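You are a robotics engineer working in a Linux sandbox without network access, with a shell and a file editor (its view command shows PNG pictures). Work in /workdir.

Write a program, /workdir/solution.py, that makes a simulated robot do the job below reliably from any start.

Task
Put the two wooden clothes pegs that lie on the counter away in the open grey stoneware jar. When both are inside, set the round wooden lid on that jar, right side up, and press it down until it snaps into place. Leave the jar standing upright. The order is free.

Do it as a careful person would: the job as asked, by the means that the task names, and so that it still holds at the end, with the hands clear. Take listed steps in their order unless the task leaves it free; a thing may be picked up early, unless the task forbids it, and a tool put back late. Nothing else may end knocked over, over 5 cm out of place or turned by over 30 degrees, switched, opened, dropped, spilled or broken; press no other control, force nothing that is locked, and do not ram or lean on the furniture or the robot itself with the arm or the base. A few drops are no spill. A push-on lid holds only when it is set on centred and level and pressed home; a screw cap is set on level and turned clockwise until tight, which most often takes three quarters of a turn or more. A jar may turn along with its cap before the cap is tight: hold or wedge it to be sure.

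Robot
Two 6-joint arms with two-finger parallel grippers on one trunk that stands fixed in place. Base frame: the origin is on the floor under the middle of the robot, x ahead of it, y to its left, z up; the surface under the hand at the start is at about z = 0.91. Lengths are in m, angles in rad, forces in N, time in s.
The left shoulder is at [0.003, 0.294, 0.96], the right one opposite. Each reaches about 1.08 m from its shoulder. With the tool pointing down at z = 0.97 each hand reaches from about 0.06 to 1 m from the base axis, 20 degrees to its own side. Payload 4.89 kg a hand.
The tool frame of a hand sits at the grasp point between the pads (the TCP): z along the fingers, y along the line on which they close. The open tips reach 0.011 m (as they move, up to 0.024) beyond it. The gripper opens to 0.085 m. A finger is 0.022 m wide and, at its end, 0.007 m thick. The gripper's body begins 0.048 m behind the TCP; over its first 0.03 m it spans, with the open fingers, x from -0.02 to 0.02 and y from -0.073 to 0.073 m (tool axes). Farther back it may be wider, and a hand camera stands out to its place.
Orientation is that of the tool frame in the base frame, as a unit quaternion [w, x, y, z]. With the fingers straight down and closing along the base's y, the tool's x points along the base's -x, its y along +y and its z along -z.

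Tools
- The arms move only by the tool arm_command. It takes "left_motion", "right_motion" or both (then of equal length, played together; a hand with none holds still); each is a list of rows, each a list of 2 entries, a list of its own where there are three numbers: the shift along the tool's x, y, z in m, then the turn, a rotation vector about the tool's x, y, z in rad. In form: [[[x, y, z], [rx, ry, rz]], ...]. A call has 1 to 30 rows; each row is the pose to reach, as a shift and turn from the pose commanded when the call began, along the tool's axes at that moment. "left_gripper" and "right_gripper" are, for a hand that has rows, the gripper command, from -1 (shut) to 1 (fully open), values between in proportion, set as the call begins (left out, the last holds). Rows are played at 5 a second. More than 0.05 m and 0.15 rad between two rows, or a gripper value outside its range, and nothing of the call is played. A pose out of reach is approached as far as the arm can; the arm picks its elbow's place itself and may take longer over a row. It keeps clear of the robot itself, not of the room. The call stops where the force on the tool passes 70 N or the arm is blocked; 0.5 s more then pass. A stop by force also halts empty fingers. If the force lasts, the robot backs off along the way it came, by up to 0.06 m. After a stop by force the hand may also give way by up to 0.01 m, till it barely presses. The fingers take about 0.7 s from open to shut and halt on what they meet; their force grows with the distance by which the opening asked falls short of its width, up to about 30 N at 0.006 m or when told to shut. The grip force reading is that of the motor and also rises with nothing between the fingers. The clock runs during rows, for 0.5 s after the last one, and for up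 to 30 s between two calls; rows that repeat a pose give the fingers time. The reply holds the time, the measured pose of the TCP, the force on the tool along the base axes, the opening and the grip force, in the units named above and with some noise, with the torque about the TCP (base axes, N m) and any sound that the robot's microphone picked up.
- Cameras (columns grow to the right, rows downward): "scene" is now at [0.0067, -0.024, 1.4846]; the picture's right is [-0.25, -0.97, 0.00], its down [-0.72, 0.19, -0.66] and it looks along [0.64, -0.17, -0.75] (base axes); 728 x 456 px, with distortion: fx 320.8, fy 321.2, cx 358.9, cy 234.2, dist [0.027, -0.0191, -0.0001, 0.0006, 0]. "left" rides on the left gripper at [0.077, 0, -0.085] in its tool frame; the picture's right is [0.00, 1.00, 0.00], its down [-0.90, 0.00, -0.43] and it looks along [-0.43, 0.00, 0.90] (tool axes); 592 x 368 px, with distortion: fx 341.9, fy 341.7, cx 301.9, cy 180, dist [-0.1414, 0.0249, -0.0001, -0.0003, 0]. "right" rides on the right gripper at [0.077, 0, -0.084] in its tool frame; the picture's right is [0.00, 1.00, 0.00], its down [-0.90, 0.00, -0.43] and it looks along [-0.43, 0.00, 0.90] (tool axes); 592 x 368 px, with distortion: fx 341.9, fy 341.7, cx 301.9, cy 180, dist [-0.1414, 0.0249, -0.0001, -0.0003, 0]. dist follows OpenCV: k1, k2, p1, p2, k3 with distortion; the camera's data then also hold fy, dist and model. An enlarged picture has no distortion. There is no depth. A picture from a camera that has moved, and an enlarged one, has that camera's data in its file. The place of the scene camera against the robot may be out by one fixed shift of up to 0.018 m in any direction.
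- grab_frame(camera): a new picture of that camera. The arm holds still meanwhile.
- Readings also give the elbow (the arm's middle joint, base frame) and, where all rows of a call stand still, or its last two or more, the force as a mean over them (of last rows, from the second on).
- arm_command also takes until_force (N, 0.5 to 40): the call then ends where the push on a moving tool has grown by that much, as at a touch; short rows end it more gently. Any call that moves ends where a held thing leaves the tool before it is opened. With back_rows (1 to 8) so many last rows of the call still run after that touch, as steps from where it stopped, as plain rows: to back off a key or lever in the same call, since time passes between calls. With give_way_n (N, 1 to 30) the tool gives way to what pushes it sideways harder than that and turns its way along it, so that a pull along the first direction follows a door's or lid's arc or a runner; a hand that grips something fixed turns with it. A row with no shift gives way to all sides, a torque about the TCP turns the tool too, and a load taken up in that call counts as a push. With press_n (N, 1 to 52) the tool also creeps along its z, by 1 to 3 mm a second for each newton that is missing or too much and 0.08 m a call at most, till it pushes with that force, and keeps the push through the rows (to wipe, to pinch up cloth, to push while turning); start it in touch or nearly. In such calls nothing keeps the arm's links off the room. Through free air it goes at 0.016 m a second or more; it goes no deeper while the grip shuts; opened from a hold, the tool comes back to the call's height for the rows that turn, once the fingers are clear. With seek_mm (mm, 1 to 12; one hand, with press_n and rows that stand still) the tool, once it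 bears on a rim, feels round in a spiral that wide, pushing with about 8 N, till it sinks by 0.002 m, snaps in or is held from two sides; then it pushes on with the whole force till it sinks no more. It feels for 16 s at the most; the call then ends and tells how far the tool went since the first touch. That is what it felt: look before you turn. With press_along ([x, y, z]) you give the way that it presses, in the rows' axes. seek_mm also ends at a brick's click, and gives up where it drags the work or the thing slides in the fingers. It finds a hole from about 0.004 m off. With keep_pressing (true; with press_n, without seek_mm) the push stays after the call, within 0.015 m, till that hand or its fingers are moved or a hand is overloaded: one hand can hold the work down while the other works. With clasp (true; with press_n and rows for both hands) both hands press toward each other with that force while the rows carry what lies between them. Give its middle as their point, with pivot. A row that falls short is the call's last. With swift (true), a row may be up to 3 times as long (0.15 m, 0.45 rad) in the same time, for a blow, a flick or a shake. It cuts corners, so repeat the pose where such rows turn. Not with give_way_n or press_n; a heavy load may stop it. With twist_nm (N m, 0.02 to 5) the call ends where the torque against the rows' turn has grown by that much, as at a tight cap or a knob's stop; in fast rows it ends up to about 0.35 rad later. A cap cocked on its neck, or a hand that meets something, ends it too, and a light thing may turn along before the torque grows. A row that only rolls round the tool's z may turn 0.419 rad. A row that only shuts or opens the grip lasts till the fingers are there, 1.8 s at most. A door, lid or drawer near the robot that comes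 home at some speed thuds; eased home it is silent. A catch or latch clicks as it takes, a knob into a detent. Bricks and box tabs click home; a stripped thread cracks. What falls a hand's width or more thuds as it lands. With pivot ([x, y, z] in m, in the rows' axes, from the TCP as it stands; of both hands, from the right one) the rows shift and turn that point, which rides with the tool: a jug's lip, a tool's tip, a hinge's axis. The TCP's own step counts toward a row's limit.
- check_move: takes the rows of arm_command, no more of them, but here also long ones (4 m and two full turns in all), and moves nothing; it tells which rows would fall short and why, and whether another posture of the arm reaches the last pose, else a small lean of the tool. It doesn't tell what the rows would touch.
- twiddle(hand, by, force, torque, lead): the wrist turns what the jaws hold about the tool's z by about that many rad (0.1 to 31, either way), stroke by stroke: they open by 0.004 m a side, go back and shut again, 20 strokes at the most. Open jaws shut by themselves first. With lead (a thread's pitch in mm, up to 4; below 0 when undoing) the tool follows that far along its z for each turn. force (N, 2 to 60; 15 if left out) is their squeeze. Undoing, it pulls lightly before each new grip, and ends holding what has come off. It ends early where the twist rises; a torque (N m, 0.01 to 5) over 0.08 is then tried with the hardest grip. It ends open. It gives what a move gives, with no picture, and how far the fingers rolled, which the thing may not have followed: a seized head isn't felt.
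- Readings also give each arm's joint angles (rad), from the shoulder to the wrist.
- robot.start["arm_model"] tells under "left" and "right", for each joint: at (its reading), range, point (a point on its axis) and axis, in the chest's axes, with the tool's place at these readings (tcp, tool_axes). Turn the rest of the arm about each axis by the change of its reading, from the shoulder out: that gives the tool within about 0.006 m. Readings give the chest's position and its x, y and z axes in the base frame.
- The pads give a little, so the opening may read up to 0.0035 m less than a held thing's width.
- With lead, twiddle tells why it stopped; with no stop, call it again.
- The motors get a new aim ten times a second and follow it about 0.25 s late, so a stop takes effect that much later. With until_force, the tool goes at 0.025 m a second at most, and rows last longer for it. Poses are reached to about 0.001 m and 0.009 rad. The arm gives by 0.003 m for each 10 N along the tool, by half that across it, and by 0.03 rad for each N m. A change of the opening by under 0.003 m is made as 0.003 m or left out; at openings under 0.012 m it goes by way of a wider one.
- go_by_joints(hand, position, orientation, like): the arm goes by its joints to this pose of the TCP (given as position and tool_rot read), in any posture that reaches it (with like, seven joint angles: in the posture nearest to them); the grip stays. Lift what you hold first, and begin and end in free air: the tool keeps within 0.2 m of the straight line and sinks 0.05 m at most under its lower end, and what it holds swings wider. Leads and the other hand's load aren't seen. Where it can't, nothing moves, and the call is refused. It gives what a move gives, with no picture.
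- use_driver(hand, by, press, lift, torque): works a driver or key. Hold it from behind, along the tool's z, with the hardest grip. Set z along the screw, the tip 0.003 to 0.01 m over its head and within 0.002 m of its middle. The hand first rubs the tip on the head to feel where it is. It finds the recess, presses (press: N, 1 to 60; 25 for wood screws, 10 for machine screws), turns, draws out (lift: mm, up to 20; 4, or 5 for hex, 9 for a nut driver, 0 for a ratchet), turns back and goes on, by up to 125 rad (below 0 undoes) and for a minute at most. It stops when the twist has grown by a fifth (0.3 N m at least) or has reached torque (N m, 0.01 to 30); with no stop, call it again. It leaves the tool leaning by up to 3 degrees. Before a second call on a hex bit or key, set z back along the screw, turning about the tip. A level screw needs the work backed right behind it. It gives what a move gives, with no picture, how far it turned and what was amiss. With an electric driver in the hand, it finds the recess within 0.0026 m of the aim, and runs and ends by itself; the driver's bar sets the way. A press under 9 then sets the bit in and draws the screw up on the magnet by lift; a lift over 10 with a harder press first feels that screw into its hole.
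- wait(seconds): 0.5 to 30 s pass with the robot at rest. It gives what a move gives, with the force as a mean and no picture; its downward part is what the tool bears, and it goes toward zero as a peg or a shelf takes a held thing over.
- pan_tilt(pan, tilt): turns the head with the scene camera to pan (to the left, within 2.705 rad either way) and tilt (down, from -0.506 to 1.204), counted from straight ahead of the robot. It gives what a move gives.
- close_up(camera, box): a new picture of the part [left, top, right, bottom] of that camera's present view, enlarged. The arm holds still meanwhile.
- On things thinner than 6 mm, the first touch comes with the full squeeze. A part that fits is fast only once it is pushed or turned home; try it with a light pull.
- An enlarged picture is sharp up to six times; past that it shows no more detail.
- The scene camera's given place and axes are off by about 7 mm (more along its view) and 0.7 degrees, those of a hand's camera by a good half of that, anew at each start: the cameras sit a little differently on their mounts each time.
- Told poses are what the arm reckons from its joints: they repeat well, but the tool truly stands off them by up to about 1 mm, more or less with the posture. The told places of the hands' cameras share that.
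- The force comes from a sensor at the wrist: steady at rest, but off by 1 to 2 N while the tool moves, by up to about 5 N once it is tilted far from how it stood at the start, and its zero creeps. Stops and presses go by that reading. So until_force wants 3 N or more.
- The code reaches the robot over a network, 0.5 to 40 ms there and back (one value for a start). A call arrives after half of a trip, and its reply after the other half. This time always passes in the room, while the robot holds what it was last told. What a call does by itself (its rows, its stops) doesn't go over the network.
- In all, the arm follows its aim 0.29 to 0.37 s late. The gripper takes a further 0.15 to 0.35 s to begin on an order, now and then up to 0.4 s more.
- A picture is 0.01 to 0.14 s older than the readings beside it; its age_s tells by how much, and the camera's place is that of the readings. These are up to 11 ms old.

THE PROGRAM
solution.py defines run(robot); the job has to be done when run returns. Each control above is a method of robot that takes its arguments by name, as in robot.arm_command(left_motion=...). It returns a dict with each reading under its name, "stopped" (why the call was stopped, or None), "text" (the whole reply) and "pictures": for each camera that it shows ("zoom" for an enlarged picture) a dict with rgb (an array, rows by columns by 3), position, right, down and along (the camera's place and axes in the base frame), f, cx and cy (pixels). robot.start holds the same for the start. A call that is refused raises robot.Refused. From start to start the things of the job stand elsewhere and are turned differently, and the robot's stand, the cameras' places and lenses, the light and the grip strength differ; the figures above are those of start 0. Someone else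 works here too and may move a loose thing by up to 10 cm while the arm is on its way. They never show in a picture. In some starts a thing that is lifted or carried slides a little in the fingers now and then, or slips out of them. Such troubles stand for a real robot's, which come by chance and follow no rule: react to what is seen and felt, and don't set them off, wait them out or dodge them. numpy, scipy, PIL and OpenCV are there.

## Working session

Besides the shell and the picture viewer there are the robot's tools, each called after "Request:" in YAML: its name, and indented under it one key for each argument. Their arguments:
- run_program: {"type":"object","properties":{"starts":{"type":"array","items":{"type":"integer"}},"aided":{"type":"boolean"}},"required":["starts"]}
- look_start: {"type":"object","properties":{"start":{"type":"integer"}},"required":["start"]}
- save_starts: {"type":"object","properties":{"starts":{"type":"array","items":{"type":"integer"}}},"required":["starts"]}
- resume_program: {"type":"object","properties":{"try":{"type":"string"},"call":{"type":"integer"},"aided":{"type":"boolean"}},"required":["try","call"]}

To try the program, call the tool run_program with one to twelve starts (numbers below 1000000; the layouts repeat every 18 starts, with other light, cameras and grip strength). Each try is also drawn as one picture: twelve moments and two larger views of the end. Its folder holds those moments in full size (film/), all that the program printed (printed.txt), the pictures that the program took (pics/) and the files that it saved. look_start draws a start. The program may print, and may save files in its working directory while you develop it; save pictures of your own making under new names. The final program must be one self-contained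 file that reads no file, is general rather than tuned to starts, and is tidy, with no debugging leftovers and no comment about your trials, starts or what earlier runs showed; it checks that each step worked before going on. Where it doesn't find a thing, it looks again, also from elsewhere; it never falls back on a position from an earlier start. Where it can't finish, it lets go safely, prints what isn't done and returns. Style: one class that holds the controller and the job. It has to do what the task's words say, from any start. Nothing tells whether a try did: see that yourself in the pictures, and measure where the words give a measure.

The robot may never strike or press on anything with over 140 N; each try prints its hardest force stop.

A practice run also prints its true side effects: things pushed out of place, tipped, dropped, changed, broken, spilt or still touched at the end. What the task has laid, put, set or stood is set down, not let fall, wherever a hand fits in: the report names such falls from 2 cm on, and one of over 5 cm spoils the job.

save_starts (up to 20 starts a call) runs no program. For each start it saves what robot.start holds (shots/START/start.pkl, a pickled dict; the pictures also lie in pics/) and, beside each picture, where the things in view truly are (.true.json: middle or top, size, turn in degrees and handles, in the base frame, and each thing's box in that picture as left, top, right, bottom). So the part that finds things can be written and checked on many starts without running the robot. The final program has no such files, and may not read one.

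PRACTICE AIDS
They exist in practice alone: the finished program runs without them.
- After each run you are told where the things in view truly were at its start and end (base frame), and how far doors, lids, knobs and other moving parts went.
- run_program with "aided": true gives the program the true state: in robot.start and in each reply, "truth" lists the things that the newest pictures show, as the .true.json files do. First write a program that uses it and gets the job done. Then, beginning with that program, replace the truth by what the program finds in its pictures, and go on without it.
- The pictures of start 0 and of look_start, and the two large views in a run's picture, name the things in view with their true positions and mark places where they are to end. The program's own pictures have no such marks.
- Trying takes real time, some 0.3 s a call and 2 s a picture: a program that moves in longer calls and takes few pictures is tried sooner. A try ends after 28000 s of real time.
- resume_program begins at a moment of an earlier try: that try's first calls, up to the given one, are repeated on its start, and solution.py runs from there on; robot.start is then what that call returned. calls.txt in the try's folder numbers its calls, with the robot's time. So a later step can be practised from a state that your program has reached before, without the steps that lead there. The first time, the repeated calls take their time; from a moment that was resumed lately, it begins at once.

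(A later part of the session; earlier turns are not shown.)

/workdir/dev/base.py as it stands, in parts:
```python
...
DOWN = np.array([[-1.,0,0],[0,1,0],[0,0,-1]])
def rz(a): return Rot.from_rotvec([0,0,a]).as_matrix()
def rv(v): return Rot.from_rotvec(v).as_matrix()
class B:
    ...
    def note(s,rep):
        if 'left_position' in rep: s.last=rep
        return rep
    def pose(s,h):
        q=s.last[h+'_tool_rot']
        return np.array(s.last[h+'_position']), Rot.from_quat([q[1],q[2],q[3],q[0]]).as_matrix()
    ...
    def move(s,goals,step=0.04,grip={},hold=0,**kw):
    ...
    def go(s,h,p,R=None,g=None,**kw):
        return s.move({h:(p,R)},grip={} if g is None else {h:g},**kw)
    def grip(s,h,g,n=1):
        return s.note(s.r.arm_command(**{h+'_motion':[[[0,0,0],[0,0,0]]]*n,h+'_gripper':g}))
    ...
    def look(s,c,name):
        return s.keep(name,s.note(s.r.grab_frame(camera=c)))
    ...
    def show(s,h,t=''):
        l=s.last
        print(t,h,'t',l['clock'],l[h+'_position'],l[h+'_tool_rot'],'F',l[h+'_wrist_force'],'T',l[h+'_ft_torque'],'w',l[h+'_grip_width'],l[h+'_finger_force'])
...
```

Request:
run_program:
  starts: [0]
  aided: true

```text
start 0: the program ran to its end; ended at 23 s after 19 calls; force stops 0; side effects: none; picture: runs/002_start0/film.png
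truly, at the start (base frame, m): clothes peg middle [0.465, 0.02, 0.915], turned -70.0 degrees; clothes peg middle [0.424, -0.381, 0.915], turned 47.0 degrees; stoneware jar middle [0.618, -0.01, 0.971], turned 55.0 degrees; lid middle [0.51, 0.2, 0.924], turned -90.0 degrees; clothes peg leg middle [0.473, 0.018, 0.915], turned to -0.0 degrees (shut 0.0, open 16.0)
truly, at the end (base frame, m): clothes peg middle [0.465, 0.02, 0.915], turned -70.0 degrees; stoneware jar top [0.618, -0.01, 0.914], turned 55.0 degrees; stoneware jar middle [0.618, -0.01, 0.971], turned 55.0 degrees; lid middle [0.51, 0.2, 0.924], turned -90.0 degrees; clothes peg leg middle [0.473, 0.018, 0.915], turned to -0.0 degrees (shut 0.0, open 16.0)
truly, parts that move: clothes peg leg turns from 0 (shut) to 16 (open) degrees: -0 at the start, -0 to -0 on the way, -0 at the end; clothes peg leg turns from 0 (shut) to 16 (open) degrees: -0 at the start, -0 to -0 on the way, -0 at the end; kitchen scale tare button slides from 0 (shut) to 2 (open) mm: -0 at the start, -0 to -0 on the way, -0 at the end; seed cupboard drawer slides from 0 (shut) to 475 (open) mm: 0 at the start, 0 to 0 on the way, 0 at the end; clothes peg leg turns from 0 (shut) to 16 (open) degrees: -0 at the start, -0 to -0 on the way, -0 at the end
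 0.01]
left_grip_width: 0.0853
left_finger_force: 0.1
left_joint angles: [0.428, -0.171, 0.0, 1.391, 1.22, 1.571, 0.428]
left_elbow: [-0.009, 0.444, 1.379]
right_position: [0.3438, -0.181, 1.3284]
right_tool_rot: [0.0, 0.0, 1.0, 0.001]
right_wrist_force: [0.2, 0.0, 0.0]
right_mean force: [0.01, -0.03, -0.01]
right_ft_torque: [0.0, 0.03, 0.0]
right_grip_width: 0.0
right_finger_force: 23.9
right_joint angles: [0.33, -0.223, 0.0, 1.271, 1.049, 1.569, 0.33]
right_elbow: [-0.031, -0.4439, 1.374]
right joints allow a turn about the tool's z of: [2.618, -3.316]
chest position: [-0.0, 0.0001, 0.96]
chest axes: [[1.0, 0.0, 0.0], [0.0, 1.0, 0.0], [0.0, 0.0, 1.0]]
head pan, tilt: [-0.253, 0.846] dict_keys([])
dict_keys(['stopped', 'text', 'taken', 'truth', 'pictures']) taken
[[-2.49346787e-18 -1.00000000e+00  1.86844092e-16]
 [-5.40302306e-01 -1.55876656e-16 -8.41470985e-01]
 [ 8.41470985e-01 -1.03050475e-16 -5.40302306e-01]]
 left t 6.5 [0.5398, 0.1997, 1.0645] [-0.002, 0.0, 1.0, -0.001] F [-0.5, -0.1, 0.4] T [0.02, -0.05, -0.02] w 0.0853 0.0
 left t 13.1 [0.3098, 0.2004, 0.961] [0.249, -0.002, 0.969, 0.003] F [0.9, -0.6, -0.2] T [0.07, 0.12, 0.05] w 0.0853 0.0
{'position': array([0.2022, 0.2007, 0.998 ]), 'right': array([-0.0027,  1.    ,  0.0034]), 'down': array([ 0.5834, -0.0012,  0.8122]), 'along': array([ 0.8122,  0.0042, -0.5834]), 'f': 1063.9, 'cx': 305.5, 'cy': -254.7, 'age_s': 0.038, 'rgb': (373, 592, 3)}
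 right t 20.1 [0.5009, -0.0503, 1.3506] [0.0, 0.0, 1.0, -0.001] F [0.1, -0.2, 0.4] T [0.02, 0.01, 0.0] w 0.0115 0.1
 right t 23.2 [0.5003, -0.0503, 1.3502] [0.0, 0.708, -0.706, -0.001] F [0.9, 0.8, 0.2] T [-0.12, 0.13, 0.0] w 0.0115 0.1
clock: 23.2
left_position: [0.3616, 0.35, 1.1994]
left_tool_rot: [0.001, 0.001, 1.0, -0.002]
left_wrist_force: [0.5, 0.0, -0.4]
left_ft_torque: [-0.01, 0.07, 0.0]
left_grip_width: 0.0853
left_finger_force: 0.1
left_joint angles: [-0.223, -0.489, 0.0, 1.785, 1.299, 1.566, -0.227]
left_elbow: [-0.1329, 0.3691, 1.335]
right_position: [0.5003, -0.0503, 1.3502]
right_tool_rot: [0.0, 0.708, -0.706, -0.001]
right_wrist_force: [0.9, 0.8, 0.2]
right_ft_torque: [-0.12, 0.13, 0.0]
right_grip_width: 0.0115
right_finger_force: 0.1
right_joint angles: [0.463, 0.342, 0.0, 0.597, 0.941, 1.571, -1.112]
right_elbow: [0.1841, -0.3498, 1.3599]
right joints allow a turn about the tool's z of: [4.014, -1.92]
chest position: [0.0001, 0.0001, 0.96]
chest axes: [[1.0, 0.0, -0.0001], [0.0, 1.0, 0.0], [0.0001, 0.0, 1.0]]
head pan, tilt: [0.0, 0.099]
```

```bash
cd /workdir; ls runs/002_start0 runs/002_start0/*/; head -c 2500 runs/002_start0/printed.txt; cat runs/002_start0/calls.txt | cut -c1-200; cat > dev/mont.py <<'EOF'
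import sys,cv2,numpy as np
def mont(ims,cols,out,w=None):
    ims=[cv2.imread(i) if isinstance(i,str) else i for i in ims]
    if w: ims=[cv2.resize(i,(w,int(i.shape[0]*w/i.shape[1])),interpolation=cv2.INTER_AREA) for i in ims]
    H=max(i.shape[0] for i in ims);W=max(i.shape[1] for i in ims)
    r=-(-len(ims)//cols); M=np.zeros((r*H,cols*W,3),np.uint8)
    for k,i in enumerate(ims): M[k//cols*H:k//cols*H+i.shape[0],k%cols*W:k%cols*W+i.shape[1]]=i
    cv2.imwrite(out,M)
if __name__=='__main__':
    mont(sys.argv[3:],int(sys.argv[1]),'/workdir/v/m.png',int(sys.argv[2]) or None)
EOF
python3 dev/mont.py 2 0 $(ls runs/002_start0/pics/*.png | tail -8)
```

```text
runs/002_start0:
calls.txt
film
film.png
grip.pkl
gripz.pkl
gripz2.pkl
jartop.pkl
lidside.pkl
lidsidez.pkl
lidtop.pkl
peg.pkl
pics
printed.txt
s0.pkl
solution.py

runs/002_start0/film/:
00_0s.png
01_0s.png
02_2s.png
03_2s.png
04_9s.png
05_9s.png
06_15s.png
07_15s.png
08_20s.png
09_20s.png
10_23s.png
11_23s.png

runs/002_start0/pics/:
000_left.json
000_left.png
000_right.json
000_right.png
000_scene.json
000_scene.png
002_scene.json
002_scene.png
004_right.json
004_right.png
006_left.json
006_left.png
009_left.json
009_left.png
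012_left.json
012_left.png
013_zoom.json
013_zoom.png
018_scene.json
018_scene.png
019_zoom.json
019_zoom.png
021_zoom.json
021_zoom.png
dict_keys(['stopped', 'text', 'clock', 'left_position', 'left_tool_rot', 'left_wrist_force', 'left_ft_torque', 'left_grip_width', 'left_finger_force', 'left_joint angles', 'left_elbow', 'right_position', 'right_tool_rot', 'right_wrist_force', 'right_ft_torque', 'right_grip_width', 'right_finger_force', 'right_joint angles', 'right_elbow', 'chest position', 'chest axes', 'head pan, tilt', 'truth', 'pictures', 'arm_model'])
[{'name': 'clothes peg', 'centre': [0.465, 0.02, 0.915], 'size': [0.072, 0.007, 0.01], 'yaw': -70.0, 'tilt': 0, 'foot_top_z': [0.91, 0.92]}, {'name': 'clothes peg', 'centre': [0.424, -0.381, 0.915], 'size': [0.072, 0.007, 0.01], 'yaw': 47.0, 'tilt': 0, 'foot_top_z': [0.91, 0.92]}, {'name': 'stoneware jar', 'centre': [0.618, -0.01, 0.971], 'size': [0.111, 0.111, 0.122], 'yaw': 55.0, 'tilt': 0, 'foot_top_z': [0.91, 1.032]}, {'name': 'lid', 'centre': [0.51, 0.2, 0.924], 'size': [0.115, 0.115, 0.027], 'yaw': -90.0, 'tilt': 0, 'foot_top_z': [0.91, 0.937]}, {'name': 'clothes peg leg', 'centre': [0.473, 0.018, 0.915], 'moves': 'turns', 'axis': [0.0, 0.0, 1.0], 'pivot': [0.468, 0.021, 0.915], 'now': -0.0, 'shut_open': [0.0, 16.0]}]
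dict_keys(['stopped', 'text', 'clock', 'left_position', 'left_tool_rot', 'left_wrist_force', 'left_mean force', 'left_ft_torque', 'left_grip_width', 'left_finger_force', 'left_joint angles', 'left_elbow', 'right_position', 'right_tool_rot', 'right_wrist_force', 'right_mean force', 'right_ft_torque', 'right_grip_width', 'right_finger_force', 'right_joint angles', 'right_elbow', "right joints allow a turn about the tool's z of", 'chest position', 'chest axes', 'head pan, tilt', 'truth', 'pictures']) clock: 1.7
left_position: [0.3644, 0.1339, 1.2715]
left_tool_rot: [0.0, 0.0, 1.0, 0.0]
left_wrist_force: [-0.1, 0.1, 0.2]
left_mean force: [-0.13, 0.05, 0.0]
left_ft_torque: [-0.02, 0.0, 0.01]
left_grip_width: 0.0853
left_finger_force: 0.1
left_joint angles: [0.428, -0.171, 0.0, 1.391, 1.22, 1.571, 0.428]
left_elbow: [-0.009, 0.444, 1.379]
right_position: [0.3438, -0.181, 1.3284]
right_tool_rot: [0.0, 0.0, 1.0, 0.001]
right_wrist_force: [0.2, 0.0, 0.0]
right_mean force: [0.01, -0.03, -0.01]
right_ft_torque: [0.0, 0.03, 0.0]
right_grip_width: 0.0
right_finger_force: 23.9
right_joint angles: [0.33, -0.223, 0.0, 1.271, 1.049, 1.569, 0.33]
right_elbow: [-0.031, -0.4439, 1.374]
right joints allow a turn about the tool's z of: [2.618, -3.316]
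chest position: [-0.0, 0.0001, 0.96]
chest axes: [[1.0, 0.0, 0.0], [0.0, 1.0, 0.0], [0.0, 1 1.7 s arm_command
2 1.7 s grab_frame
3 4.4 s arm_command
4 4.4 s grab_frame
5 6.5 s arm_command
6 6.5 s grab_frame
7 8.6 s arm_command
8 8.6 s grab_frame
9 11.5 s arm_command
10 13.1 s arm_command
11 13.2 s grab_frame
12 13.2 s close_up
13 15.5 s arm_command
14 18.5 s arm_command
15 20.1 s pan_tilt
16 20.1 s grab_frame
17 20.1 s close_up
18 23.2 s arm_command
19 23.3 s close_up
```

View /workdir/v/m.png

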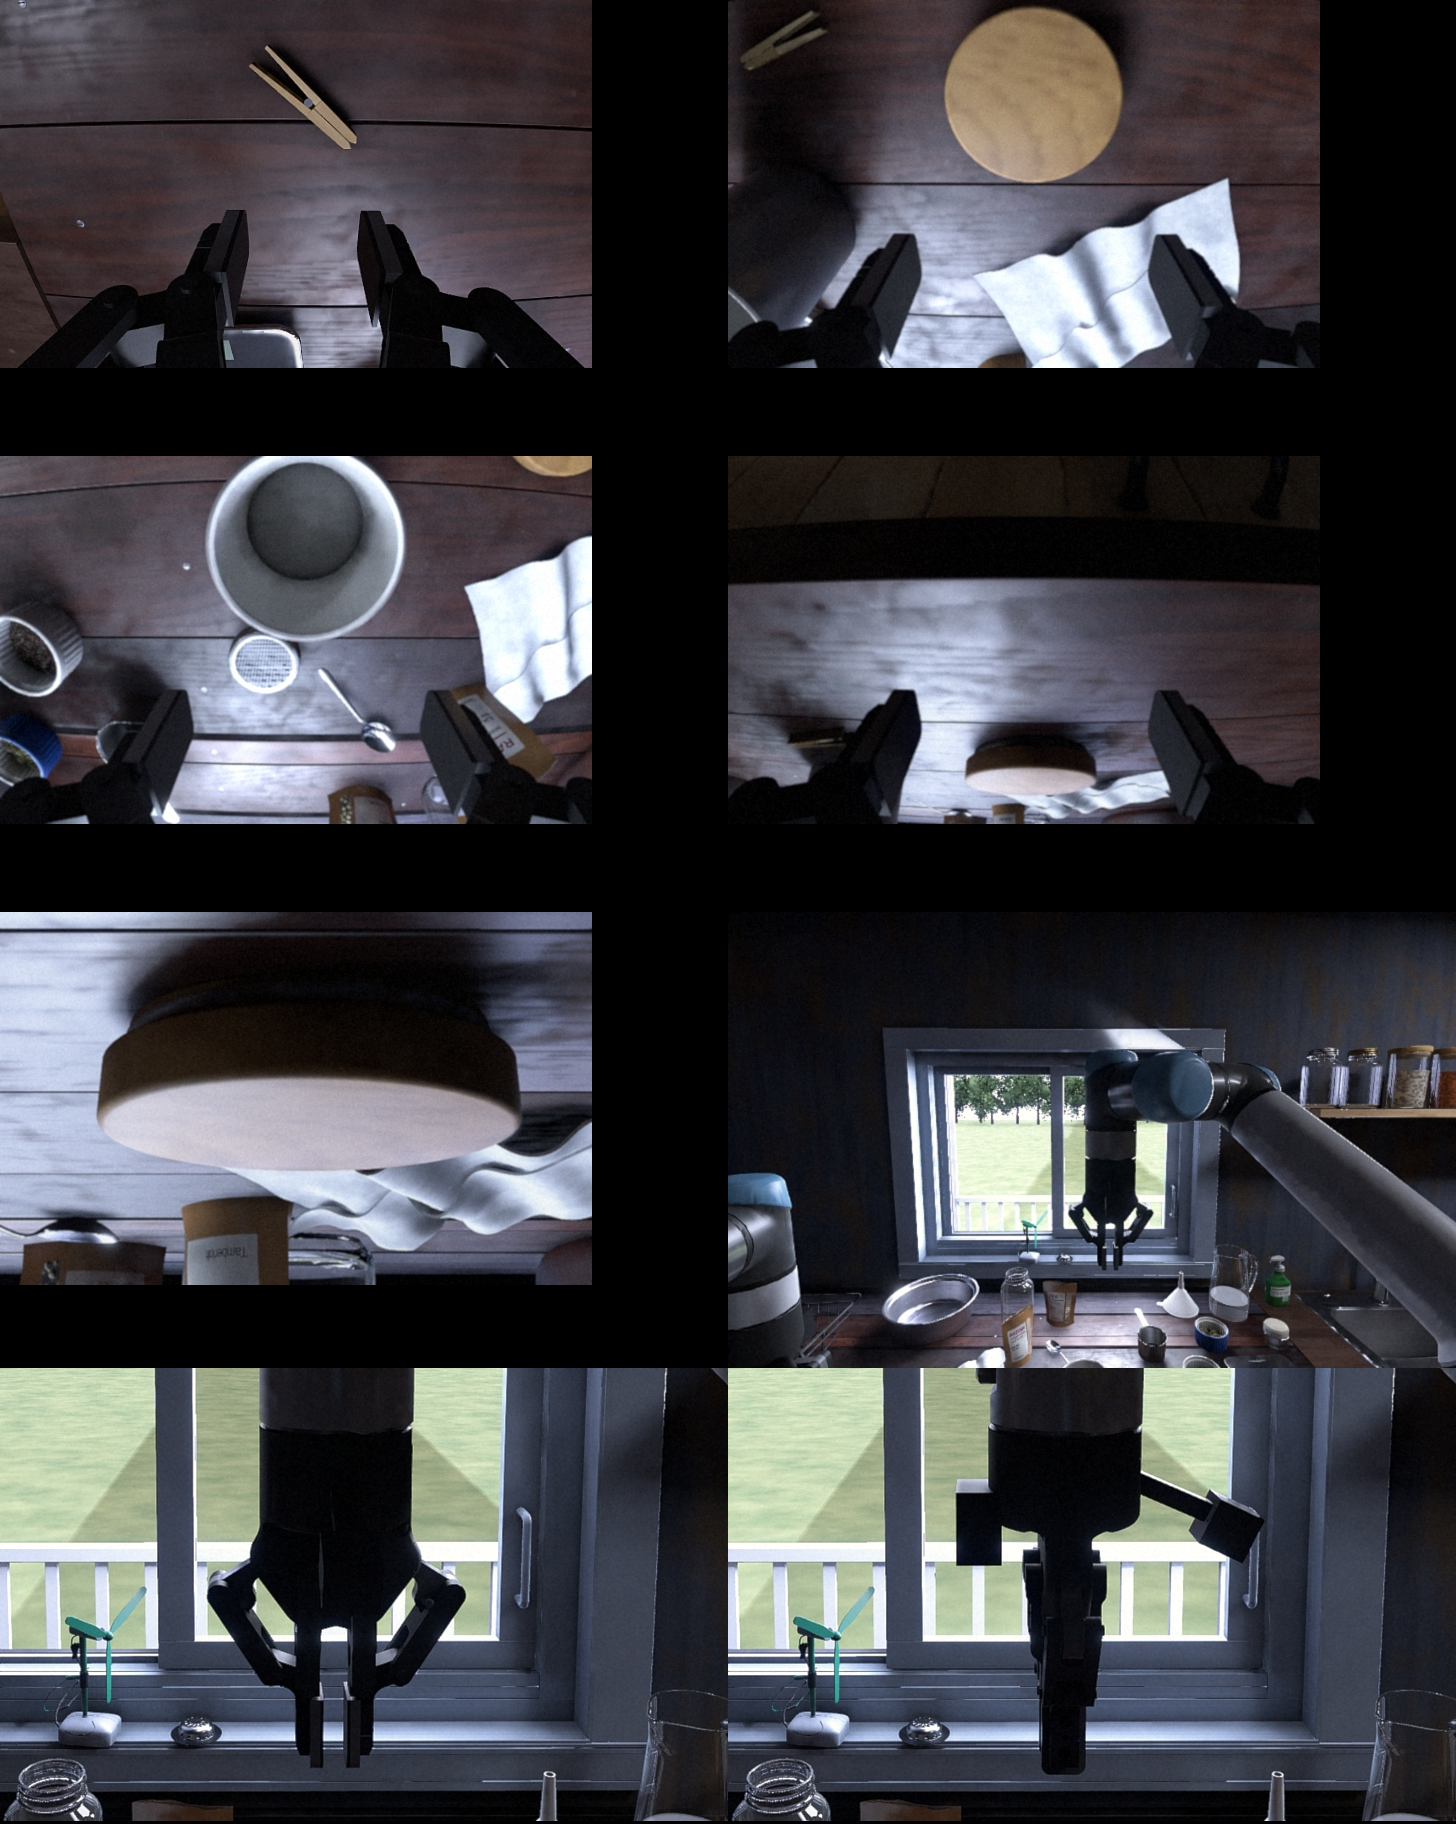

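```bash
cd /workdir; cat > dev/e2.py <<'EOF'
def tool(az,tilt):
    # camera side toward azimuth az, fingers leaning toward az
    return rz(az)@rv([0,-tilt,0])@rz(np.pi)@DOWN
def run(robot):
    b=B(robot)
    T=robot.start['truth']
    jar=np.array([t for t in T if t['name']=='stoneware jar'][0]['centre'])
    pegs=[t for t in T if t['name']=='clothes peg']
    def tr(rep): print([(t['name'],t.get('centre'),t.get('yaw'),t.get('tilt'),t.get('foot_top_z')) for t in rep['truth'] if t['name'] in('clothes peg','stoneware jar')])
    h='right'
    b.go('left',[0.35,0.4,1.25],DOWN)
    # flat
    p=np.array(pegs[0]['centre']); R=tool(np.radians(110),0)
    b.go(h,p+[0,0,0.1],R,g=0)
    b.go(h,p+[0,0,0.035],R)
    b.go(h,p+[0,0,0.0],R,until_force=4,step=0.003);b.show(h,'touch')
    b.go(h,b.pose(h)[0]+[0,0,0.005],R)
    b.grip(h,-1);b.show(h,'grip')
    b.go(h,p+[0,0,0.17],R)
    tr(b.look(h,'held'))
    R=tool(np.pi,0)
    b.go(h,[jar[0],jar[1],1.08],R)
    b.go(h,[jar[0],jar[1],1.02],R)
    b.go(h,[jar[0],jar[1],0.95],R,until_force=4,step=0.003);b.show(h,'deep')
    tr(b.look(h,'deep'))
    b.go(h,b.pose(h)[0]+[0,0,0.006],R)
    rep=b.grip(h,-0.45);b.show(h,'open'); print(rep['text'][-200:])
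    b.go(h,[jar[0],jar[1],1.15],R)
    tr(b.look(h,'after'))
EOF
cat dev/base.py dev/e2.py > solution.py
```

```text
(no output)
```

Request:
run_program:
  starts: [0]
  aided: true

```text
start 0: the program ran to its end; ended at 23 s after 16 calls; force stops 0; side effects: none; picture: runs/003_start0/film.png
truly, at the start (base frame, m): clothes peg middle [0.465, 0.02, 0.915], turned -70.0 degrees; clothes peg middle [0.424, -0.381, 0.915], turned 47.0 degrees; stoneware jar middle [0.618, -0.01, 0.971], turned 55.0 degrees; lid middle [0.51, 0.2, 0.924], turned -90.0 degrees; clothes peg leg middle [0.473, 0.018, 0.915], turned to -0.0 degrees (shut 0.0, open 16.0)
truly, at the end (base frame, m): clothes peg middle [0.61, -0.015, 0.919], turned 16.0 degrees; stoneware jar top [0.618, -0.01, 0.914], turned 55.0 degrees; stoneware jar middle [0.618, -0.01, 0.971], turned 55.0 degrees; clothes peg leg middle [0.612, -0.007, 0.919], turned to -0.0 degrees (shut 0.0, open 16.0); mesh lid middle [0.75, -0.05, 0.919], turned -90.0 degrees; radish seed pouch middle [0.82, 0.164, 0.973]; teaspoon middle [0.82, 0.05, 0.917], turned 38.0 degrees; lid middle [0.51, 0.2, 0.924], turned -90.0 degrees; measuring cup middle [0.88, -0.185, 0.936], turned 10.0 degrees; radish seed dish middle [0.73, -0.29, 0.933], turned -90.0 degrees; rag middle [0.718, 0.282, 0.915], its own corners [[0.575, 0.359, 0.911], [0.674, 0.145, 0.911], [0.825, 0.189, 0.924], [0.636, 0.331, 0.914]], 61% lying open; pea seed pouch middle [0.97, 0.066, 0.973]; mason jar middle [0.95, 0.194, 0.996], turned -88.0 degrees
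truly, parts that move: clothes peg leg turns from 0 (shut) to 16 (open) degrees: -0 at the start, -0 to -0 on the way, -0 at the end; clothes peg leg turns from 0 (shut) to 16 (open) degrees: -0 at the start, -0 to -0 on the way, -0 at the end; clothes peg leg turns from 0 (shut) to 16 (open) degrees: -0 at the start, -0 to -0 on the way, -0 at the end; seed cupboard drawer slides from 0 (shut) to 475 (open) mm: 0 at the start, 0 to 0 on the way, 0 at the end; right crockery cupboard door turns from 0 (shut) to 108 (open) degrees: 0 at the start, 0 to 0 on the way, 0 at the end; clothes peg leg turns from 0 (shut) to 16 (open) degrees: -0 at the start, -0 to -0 on the way, -0 at the end; clothes peg leg turns from 0 (shut) to 16 (open) degrees: -0 at the start, -0 to -0 on the way, -0 at the end; clothes peg leg turns from 0 (shut) to 16 (open) degrees: -0 at the start, -0 to -0 on the way, -0 at the end
STOP stopped in row 8 (right hand): the force on the tool changed by as much as was asked; the commanded pose now lies on the row's line, as far along as the tool got
touch right t 8.0 [0.4652, 0.0199, 0.9321] [0.002, 0.574, 0.819, 0.001] F [0.5, 0.4, 1.3] T [-0.07, 0.09, 0.0] w 0.0428 0.4
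grip right t 10.9 [0.4652, 0.0201, 0.9373] [-0.002, 0.574, 0.819, 0.0] F [0.1, 0.5, -0.2] T [-0.07, 0.01, -0.02] w 0.0133 29.7
[('clothes peg', [0.461, 0.018, 1.063], -70.0, 0, [1.057, 1.068]), ('clothes peg', [0.424, -0.381, 0.915], 47.0, 0, [0.91, 0.92]), ('stoneware jar', [0.618, -0.01, 0.971], 55.0, 0, [0.91, 1.032])]
STOP stopped in row 12 (right hand): the force on the tool changed by as much as was asked; the commanded pose now lies on the row's line, as far along as the tool got
deep right t 18.8 [0.6177, -0.0099, 0.9912] [-0.001, 0.0, 1.0, 0.0] F [0.8, 0.0, 1.2] T [-0.05, 0.09, 0.0] w 0.013 29.9
[('clothes peg', [0.615, -0.014, 0.968], 0.0, 0, [0.963, 0.974]), ('clothes peg', [0.424, -0.381, 0.915], 47.0, 0, [0.91, 0.92]), ('stoneware jar', [0.618, -0.01, 0.971], 55.0, 0, [0.91, 1.032])]
open right t 21.1 [0.6176, -0.01, 0.9981] [0.0, 0.0, 1.0, 0.0] F [1.3, 0.1, 0.2] T [-0.05, 0.17, 0.01] w 0.0238 0.1
5]
right joints allow a turn about the tool's z of: [2.618, -3.491]
chest position: [-0.0, 0.0001, 0.96]
chest axes: [[1.0, 0.0, 0.0], [0.0, 1.0, 0.0], [0.0, 0.0, 1.0]]
head pan, tilt: [-0.253, 0.846]
[('clothes peg', [0.61, -0.015, 0.919], 16.0, 0, [0.914, 0.924]), ('stoneware jar', None, 55.0, None, None), ('clothes peg', [0.424, -0.381, 0.915], 47.0, 0, [0.91, 0.92]), ('stoneware jar', [0.618, -0.01, 0.971], 55.0, 0, [0.91, 1.032])]
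```

```bash
cd /workdir; cat > dev/e3.py <<'EOF'
def tool(az,tilt):
    # camera side toward azimuth az, fingers leaning toward az
    return rz(az)@rv([0,-tilt,0])@rz(np.pi)@DOWN
def run(robot):
    b=B(robot)
    T=robot.start['truth']
    jar=np.array([t for t in T if t['name']=='stoneware jar'][0]['centre'])
    lid=np.array([t for t in T if t['name']=='lid'][0]['centre'])
    pegs=[t for t in T if t['name']=='clothes peg']
    def tr(rep): print([(t['name'],t.get('centre'),t.get('yaw'),t.get('tilt'),t.get('foot_top_z')) for t in rep['truth'] if t['name'] in('clothes peg','stoneware jar','lid') and 'centre' in t])
    h='right'
    b.go('left',[0.35,0.4,1.25],DOWN)
    for k,(az,off) in enumerate([(110,-0.022),(227,-0.022)]):
        az=np.radians(az); tilt=np.radians(50)
        u=np.array([np.cos(az),np.sin(az),0])
        R=tool(az,tilt)
        tip=np.array(pegs[k]['centre'])+u*off; tip[2]=0.911+0.011*np.sin(tilt)
        p=tip-R[:,2]*0.024
        b.go(h,p+[0,0,0.15],tool(az,0),g=0)
        b.go(h,p+[0,0,0.05],R)
        b.look(h,f'pre{k}')
        b.go(h,p+[0,0,0.01],R)
        b.go(h,p,R,until_force=5,step=0.003);b.show(h,'touch')
        b.grip(h,-1);b.show(h,'grip')
        b.go(h,p+[0,0,0.2],R)
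        tr(b.look(h,f'held{k}'))
        R=tool(az,0)
        c=jar-u*0.015
        b.go(h,[c[0],c[1],1.14],R)
        b.look('scene',f'hang{k}')
        b.go(h,[c[0],c[1],1.03],R)
        b.go(h,[c[0],c[1],1.002],R,until_force=4,step=0.003);b.show(h,'deep')
        tr(b.look(h,f'deep{k}'))
        rep=b.grip(h,-0.45);b.show(h,'open'); print([k for k in rep if 'sound' in k or 'heard' in k])
        b.go(h,[c[0],c[1],1.15],R)
        tr(b.look(h,f'after{k}'))
    b.go(h,[0.45,-0.15,1.2],DOWN)
    # lid
    tilt=np.radians(35); w=0.05
    def hands(c,gap,z):
        out={}
        for h,az in(('left',-np.pi/2),('right',np.pi/2)):
            R=tool(az,tilt);u=np.array([np.cos(az),np.sin(az),0])
            corner=np.array([c[0],c[1],z])-u*(np.sqrt(0.0575**2-(w/2)**2)+gap)
            out[h]=(corner-R[:,2]*0.021-R[:,0]*0.011,R)
        return out
    g=w/0.085*2-1
    b.move(hands(lid,0.05,1.1),grip={'left':g,'right':g})
    b.move(hands(lid,0.012,0.96))
    b.move(hands(lid,0.012,0.929));b.show('left');b.show('right')
    b.look('scene','lid0');b.look('left','lid1')
    b.move(hands(lid,0.003,0.929))
    Z=[[[0,0,0],[0,0,0]]]*8
    rep=b.note(robot.arm_command(left_motion=Z,right_motion=Z,clasp=True,press_n=8));print(rep['text'])
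    tr(b.look('left','lid2'))
EOF
cat dev/base.py dev/e3.py > solution.py
```

```text
(no output)
```

Request:
run_program:
  starts: [0]
  aided: true

```text
start 0: the program ran to its end; ended at 54 s after 42 calls; force stops 0; side effects: stoneware jar/cap is still touched; picture: runs/004_start0/film.png
truly, at the start (base frame, m): clothes peg middle [0.465, 0.02, 0.915], turned -70.0 degrees; clothes peg middle [0.424, -0.381, 0.915], turned 47.0 degrees; stoneware jar middle [0.618, -0.01, 0.971], turned 55.0 degrees; lid middle [0.51, 0.2, 0.924], turned -90.0 degrees; clothes peg leg middle [0.473, 0.018, 0.915], turned to -0.0 degrees (shut 0.0, open 16.0)
truly, at the end (base frame, m): stoneware jar middle [0.621, -0.009, 0.971], turned 57.0 degrees; lid middle [0.51, 0.2, 0.924], turned -91.0 degrees; rag middle [0.718, 0.282, 0.915], its own corners [[0.575, 0.359, 0.911], [0.674, 0.145, 0.911], [0.825, 0.189, 0.924], [0.636, 0.331, 0.914]], 61% lying open; radish seed pouch middle [0.82, 0.164, 0.973]; teaspoon middle [0.82, 0.05, 0.917], turned 38.0 degrees; mason jar middle [0.95, 0.194, 0.996], turned -88.0 degrees
truly, parts that move: clothes peg leg turns from 0 (shut) to 16 (open) degrees: -0 at the start, -0 to -0 on the way, -0 at the end; clothes peg leg turns from 0 (shut) to 16 (open) degrees: -0 at the start, -0 to -0 on the way, -0 at the end; clothes peg leg turns from 0 (shut) to 16 (open) degrees: -0 at the start, -0 to -0 on the way, -0 at the end; seed cupboard drawer slides from 0 (shut) to 475 (open) mm: 0 at the start, 0 to 0 on the way, 0 at the end; clothes peg leg turns from 0 (shut) to 16 (open) degrees: -0 at the start, -0 to -0 on the way, -0 at the end; clothes peg leg turns from 0 (shut) to 16 (open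) degrees: -0 at the start, -0 to -0 on the way, -0 at the end; clothes peg leg turns from 0 (shut) to 16 (open) degrees: -0 at the start, -0 to -0 on the way, -0 at the end; clothes peg leg turns from 0 (shut) to 16 (open) degrees: -0 at the start, -0 to -0 on the way, -0 at the end
neware jar', [0.62, -0.012, 0.971], 55.0, 0, [0.91, 1.032]), ('lid', [0.51, 0.2, 0.924], -90.0, 0, [0.91, 0.937])]
STOP stopped in row 10 (right hand): the force on the tool changed by as much as was asked; the commanded pose now lies on the row's line, as far along as the tool got
deep right t 40.5 [0.6284, 0.001, 1.0037] [0.003, -0.4, 0.916, 0.0] F [1.2, 0.2, 0.4] T [-0.06, 0.16, 0.01] w 0.0108 29.4
[('clothes peg', [0.62, -0.024, 0.919], -74.0, 0, [0.914, 0.924]), ('clothes peg', [0.623, -0.009, 0.96], 46.0, 50, [0.929, 0.99]), ('stoneware jar', [0.62, -0.012, 0.971], 55.0, 0, [0.91, 1.032]), ('lid', [0.51, 0.2, 0.924], -90.0, 0, [0.91, 0.937])]
open right t 41.8 [0.6289, 0.0006, 1.0052] [0.004, -0.4, 0.916, 0.001] F [-0.2, -4.1, 3.5] T [0.09, 0.07, -0.01] w 0.022 0.0
[]
[('clothes peg', [0.622, -0.021, 0.919], -72.0, 0, [0.914, 0.924]), ('clothes peg', [0.63, 0.002, 0.928], 23.0, 15, [0.914, 0.943]), ('stoneware jar', [0.621, -0.009, 0.971], 57.0, 0, [0.91, 1.032]), ('lid', [0.51, 0.2, 0.924], -90.0, 0, [0.91, 0.937])]
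 left t 50.6 [0.5105, 0.2859, 0.939] [0.211, 0.676, -0.673, 0.215] F [0.5, 1.3, 0.5] T [-0.07, 0.06, -0.06] w 0.0504 0.0
 right t 50.6 [0.5101, 0.1155, 0.9394] [-0.212, 0.673, 0.675, 0.213] F [0.6, 1.7, -1.0] T [-0.09, 0.06, 0.06] w 0.0497 0.0
clock: 53.8
left_position: [0.5096, 0.27, 0.9405]
left_tool_rot: [-0.21, -0.675, 0.676, -0.209]
left_wrist_force: [1.6, 9.0, 0.6]
left_mean force: [1.32, 5.7, 0.55]
left_ft_torque: [-0.07, 0.08, 0.01]
left_grip_width: 0.0511
left_finger_force: 1.8
left_joint angles: [-0.274, 0.026, 0.0, 2.159, 2.0, 0.995, 1.241]
left_elbow: [0.0731, 0.4158, 1.3849]
right_position: [0.51, 0.1288, 0.94]
right_tool_rot: [-0.211, 0.673, 0.676, 0.212]
right_wrist_force: [-0.1, -6.0, -1.3]
right_mean force: [0.26, -2.89, -1.18]
right_ft_torque: [-0.04, 0.11, 0.14]
right_grip_width: 0.0508
right_finger_force: 1.6
right_joint angles: [0.518, 0.454, 0.0, 1.761, 2.546, 1.051, 2.173]
right_elbow: [0.219, -0.322, 1.342]
left joints allow a turn about the tool's z of: [4.189, -1.745]
right joints allow a turn about the tool's z of: [0.873, -5.236]
chest position: [-0.0, 0.0001, 0.96]
chest axes: [[1.0, 0.0, 0.0], [0.0, 1.0, 0.0], [0.0, 0.0, 1.0]]
head pan, tilt: [-0.253, 0.846]
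[('clothes peg', [0.622, -0.021, 0.919], -72.0, 0, [0.914, 0.924]), ('clothes peg', [0.63, 0.002, 0.928], 23.0, 15, [0.914, 0.943]), ('stoneware jar', [0.621, -0.009, 0.971], 57.0, 0, [0.91, 1.032]), ('lid', [0.51, 0.2, 0.924], -91.0, 0, [0.91, 0.938])]
```

```bash
cd /workdir; head -12 runs/004_start0/printed.txt | cut -c1-260; python3 dev/mont.py 4 400 $(ls runs/004_start0/pics/*.png | tail -13 | grep -v -e XX | head -13 | sed -e '8d')
```

```text
touch right t 9.2 [0.4789, -0.0185, 0.935] [-0.345, 0.519, 0.744, 0.241] F [0.2, 1.7, -0.1] T [-0.14, 0.04, 0.08] w 0.0425 0.0
grip right t 11.3 [0.4791, -0.0179, 0.935] [-0.346, 0.518, 0.743, 0.244] F [0.6, 1.2, 0.5] T [-0.03, 0.15, 0.13] w 0.0108 29.7
[('clothes peg', [0.461, 0.021, 1.114], -71.0, 1, [1.109, 1.12]), ('clothes peg', [0.424, -0.381, 0.915], 47.0, 0, [0.91, 0.92]), ('stoneware jar', [0.618, -0.01, 0.971], 55.0, 0, [0.91, 1.032]), ('lid', [0.51, 0.2, 0.924], -90.0, 0, [0.91, 0.937])]
deep right t 19.1 [0.6235, -0.0238, 1.0019] [0.0, 0.576, 0.818, -0.001] F [1.4, -0.3, 0.2] T [0.04, 0.21, 0.0] w 0.0108 29.9
[('clothes peg', [0.616, -0.014, 0.956], -70.0, 51, [0.924, 0.987]), ('stoneware jar', [0.618, -0.01, 0.971], 55.0, 0, [0.91, 1.032]), ('lid', [0.51, 0.2, 0.924], -90.0, 0, [0.91, 0.937])]
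open right t 20.6 [0.6233, -0.0224, 1.0045] [0.002, 0.576, 0.818, 0.0] F [-1.5, 4.8, 4.5] T [-0.25, -0.04, 0.0] w 0.0202 0.1
[]
[('clothes peg', [0.62, -0.024, 0.919], -74.0, 0, [0.914, 0.924]), ('clothes peg', [0.424, -0.381, 0.915], 47.0, 0, [0.91, 0.92]), ('stoneware jar', [0.62, -0.012, 0.971], 55.0, 0, [0.91, 1.032]), ('lid', [0.51, 0.2, 0.924], -90.0, 0, [0.91, 0.937])]
touch right t 30.5 [0.4517, -0.352, 0.935] [-0.386, -0.363, 0.832, -0.167] F [-0.8, -0.1, 2.5] T [0.18, -0.23, 0.04] w 0.0425 0.1
grip right t 32.0 [0.452, -0.3519, 0.9351] [-0.386, -0.36, 0.833, -0.165] F [-1.0, -1.1, 2.3] T [0.22, -0.17, -0.02] w 0.0108 30.3
[('clothes peg', [0.62, -0.024, 0.919], -74.0, 0, [0.914, 0.924]), ('clothes peg', [0.426, -0.383, 1.115], 45.0, 1, [1.11, 1.12]), ('stoneware jar', [0.62, -0.012, 0.971], 55.0, 0, [0.91, 1.032]), ('lid', [0.51, 0.2, 0.924], -90.0, 0, [0.91, 0.937])]
STOP stopped in row 10 (right hand): the force on the tool changed by as much as was asked; the commanded pose now lies on the row's line, as far along as the tool got
```

View /workdir/v/m.png

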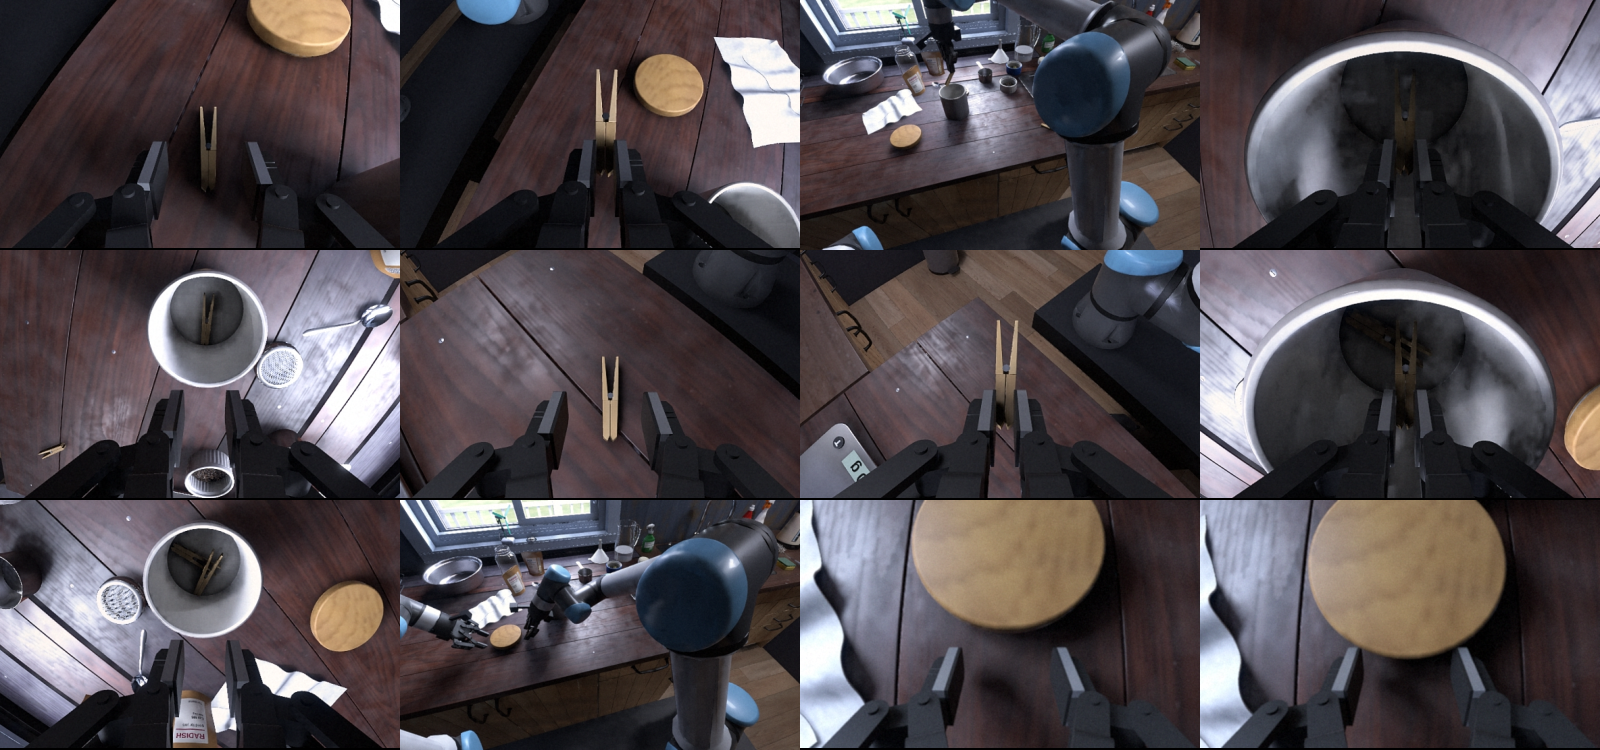

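```bash
cd /workdir; tail -3 runs/004_start0/calls.txt; cat > dev/e4.py <<'EOF'
def tool(az,tilt):
    return rz(az)@rv([0,-tilt,0])@rz(np.pi)@DOWN
def run(robot):
    b=B(robot)
    def tr(rep): print([(t['name'],t.get('centre'),t.get('yaw'),t.get('tilt'),t.get('foot_top_z')) for t in rep['truth'] if t['name'] in('stoneware jar','lid') and 'centre' in t])
    def sh(t):
        l=b.last; print(t,l['clock'],[(l[h+'_position'],l[h+'_wrist_force']) for h in('left','right')],l['stopped'],{k:l[k] for k in l if 'sound' in k or 'hear' in k})
    def carry(d,step=0.02,hold=0,**kw):
        d=np.array(d,float);n=max(1,int(np.ceil(np.linalg.norm(d)/step)));a={}
        for h in('left','right'):
            R=b.pose(h)[1]; a[h+'_motion']=[[(R.T@d*min(k,n)/n).tolist(),[0,0,0]] for k in range(1,n+1+hold)]
        return b.note(robot.arm_command(**a,**kw))
    jar=np.array([0.621,-0.009]);lid=np.array([0.51,0.2])
    K=dict(clasp=True,press_n=12)
    carry([0,0,0],hold=3,**K);sh('sq')
    carry([0,0,0.02],0.005,**K);sh('up');tr(b.look('left','a'))
    carry([0,0,0.12],**K);sh('up');tr(b.look('right','b'))
    carry([*(jar-lid),0],**K);sh('over');tr(b.look('scene','c'));b.look('left','c2')
    carry([0,0,-0.012],0.005,**K);sh('down');tr(b.look('scene','d'))
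    for i in range(6):
        carry([0,0,-0.002],hold=2);sh('step');tr(b.look('left','e'))
        if b.last['left_wrist_force'][2]+b.last['right_wrist_force'][2]>6: break
    b.move({'left':(b.pose('left')[0]+[0,0.015,0],None),'right':(b.pose('right')[0]+[0,-0.015,0],None)},step=0.004);sh('rel')
    tr(b.look('left','f'))
    b.move({'left':(b.pose('left')[0]+[0,0.1,0.0],None),'right':(b.pose('right')[0]+[0,-0.03,0.08],None)},grip={'right':-0.5})
    b.go('left',[jar[0],jar[1]+0.16,0.98],tool(-np.pi/2,1.5))
    tr(b.look('left','g'))
    b.go('right',[*jar,1.10],tool(np.pi/2,0))
    b.go('right',[*jar,1.06],until_force=5,step=0.003);sh('touch');tr(b.look('left','h'))
    for f in (15,25,35,45,52):
        rep=b.note(robot.arm_command(right_motion=[[[0,0,0],[0,0,0]]]*6,press_n=f));sh('press');tr(b.look('left',f'i{f}'))
    print(rep.keys())
    b.go('right',[*jar,1.2])
EOF
cat dev/base.py dev/e4.py > solution.py
```

```text
40 51.5 s arm_command
41 53.8 s arm_command
42 53.8 s grab_frame
```

Request:
resume_program:
  try: "004_start0"
  call: 41
  aided: true

```text
start 0: the program ran to its end; ended at 88 s after 31 calls; force stops 0; side effects: none; picture: runs/005_start0/film.png
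truly, at the start (base frame, m): clothes peg middle [0.465, 0.02, 0.915], turned -70.0 degrees; clothes peg middle [0.424, -0.381, 0.915], turned 47.0 degrees; stoneware jar middle [0.618, -0.01, 0.971], turned 55.0 degrees; lid middle [0.51, 0.2, 0.924], turned -90.0 degrees; clothes peg leg middle [0.473, 0.018, 0.915], turned to -0.0 degrees (shut 0.0, open 16.0)
truly, at the end (base frame, m): clothes peg middle [0.622, -0.021, 0.919], turned -72.0 degrees; stoneware jar top [0.621, -0.009, 0.914], turned 57.0 degrees; clothes peg middle [0.63, 0.002, 0.928], turned 23.0 degrees; stoneware jar middle [0.621, -0.009, 0.971], turned 57.0 degrees; lid middle [0.51, 0.199, 0.924], turned -99.0 degrees; clothes peg leg middle [0.631, 0.01, 0.927], turned to -0.0 degrees (shut 0.0, open 16.0); rag middle [0.718, 0.282, 0.915], its own corners [[0.575, 0.359, 0.911], [0.674, 0.145, 0.911], [0.825, 0.189, 0.924], [0.636, 0.331, 0.914]], 61% lying open; clothes peg leg middle [0.631, -0.023, 0.919], turned to -0.0 degrees (shut 0.0, open 16.0); radish seed pouch middle [0.82, 0.164, 0.973]; teaspoon middle [0.82, 0.05, 0.917], turned 38.0 degrees; mesh lid middle [0.75, -0.05, 0.919], turned -90.0 degrees; mason jar middle [0.95, 0.194, 0.996], turned -88.0 degrees; pea seed pouch middle [0.97, 0.066, 0.973]; measuring cup middle [0.88, -0.185, 0.936], turned 10.0 degrees; radish seed dish middle [0.73, -0.29, 0.933], turned -90.0 degrees
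truly, parts that move: clothes peg leg turns from 0 (shut) to 16 (open) degrees: -0 at the start, -0 to -0 on the way, -0 at the end; clothes peg leg turns from 0 (shut) to 16 (open) degrees: -0 at the start, -0 to -0 on the way, -0 at the end; clothes peg leg turns from 0 (shut) to 16 (open) degrees: -0 at the start, -0 to -0 on the way, -0 at the end; seed cupboard drawer slides from 0 (shut) to 475 (open) mm: 0 at the start, 0 to 0 on the way, 0 at the end; clothes peg leg turns from 0 (shut) to 16 (open) degrees: -0 at the start, -0 to -0 on the way, -0 at the end; clothes peg leg turns from 0 (shut) to 16 (open) degrees: -0 at the start, -0 to -0 on the way, -0 at the end; clothes peg leg turns from 0 (shut) to 16 (open) degrees: -0 at the start, -0 to -0 on the way, -0 at the end; clothes peg leg turns from 0 (shut) to 16 (open) degrees: -0 at the start, -0 to -0 on the way, -0 at the end
.6219, 0.0439, 1.0535], [0.7, 4.3, 8.9]), ([0.6216, -0.0625, 1.053], [0.0, -6.2, 9.5])] None {}
[('stoneware jar', [0.621, -0.009, 0.971], 57.0, 0, [0.91, 1.032]), ('lid', [0.51, 0.199, 0.924], -99.0, 0, [0.91, 0.937])]
rel 68.2 [([0.6223, 0.0569, 1.0488], [0.7, 1.0, 0.9]), ([0.6208, -0.0749, 1.0476], [0.3, 1.2, -1.0])] None {}
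[('stoneware jar', [0.621, -0.009, 0.971], 57.0, 0, [0.91, 1.032]), ('lid', [0.51, 0.199, 0.924], -99.0, 0, [0.91, 0.937])]
[('stoneware jar', [0.621, -0.009, 0.971], 57.0, 0, [0.91, 1.032]), ('lid', [0.51, 0.199, 0.924], -99.0, 0, [0.91, 0.937])]
touch 76.7 [([0.6213, 0.1512, 0.9799], [1.4, 3.2, 1.4]), ([0.621, -0.0088, 1.0599], [0.7, 0.3, 0.5])] None {}
[('stoneware jar', [0.621, -0.009, 0.971], 57.0, 0, [0.91, 1.032]), ('lid', [0.51, 0.199, 0.924], -99.0, 0, [0.91, 0.937])]
press 78.6 [([0.6213, 0.1512, 0.9799], [1.3, 3.3, 1.2]), ([0.6208, -0.0085, 1.0235], [0.2, 0.9, 0.1])] None {}
[('stoneware jar', [0.621, -0.009, 0.971], 57.0, 0, [0.91, 1.032]), ('lid', [0.51, 0.199, 0.924], -99.0, 0, [0.91, 0.937])]
press 80.5 [([0.6209, 0.1511, 0.9801], [1.5, 3.0, 1.4]), ([0.6214, -0.0084, 0.9965], [-0.8, -1.4, 16.6])] None {}
[('stoneware jar', [0.621, -0.009, 0.971], 57.0, 0, [0.91, 1.032]), ('lid', [0.51, 0.199, 0.924], -99.0, 0, [0.91, 0.937])]
press 82.4 [([0.6204, 0.1513, 0.9804], [1.7, 2.8, 1.3]), ([0.6219, -0.0083, 0.9961], [-1.4, -1.7, 35.1])] None {}
[('stoneware jar', [0.621, -0.009, 0.971], 57.0, 0, [0.91, 1.032]), ('lid', [0.51, 0.199, 0.924], -99.0, 0, [0.91, 0.937])]
press 84.3 [([0.6202, 0.1512, 0.9806], [1.6, 2.9, 1.6]), ([0.6221, -0.0082, 0.9959], [-1.7, -2.1, 44.5])] None {}
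[('stoneware jar', [0.621, -0.009, 0.971], 57.0, 0, [0.91, 1.032]), ('lid', [0.51, 0.199, 0.924], -99.0, 0, [0.91, 0.937])]
press 86.2 [([0.62, 0.1513, 0.9807], [1.6, 3.2, 1.5]), ([0.6224, -0.0081, 0.9957], [-3.8, -0.5, 52.9])] None {}
[('stoneware jar', [0.621, -0.009, 0.971], 57.0, 0, [0.91, 1.032]), ('lid', [0.51, 0.199, 0.924], -99.0, 0, [0.91, 0.937])]
dict_keys(['stopped', 'text', 'clock', 'left_position', 'left_tool_rot', 'left_wrist_force', 'left_mean force', 'left_ft_torque', 'left_grip_width', 'left_finger_force', 'left_joint angles', 'left_elbow', 'right_position', 'right_tool_rot', 'right_wrist_force', 'right_mean force', 'right_ft_torque', 'right_grip_width', 'right_finger_force', 'right_joint angles', 'right_elbow', "right joints allow a turn about the tool's z of", 'chest position', 'chest axes', 'head pan, tilt', 'truth', 'pictures'])
```

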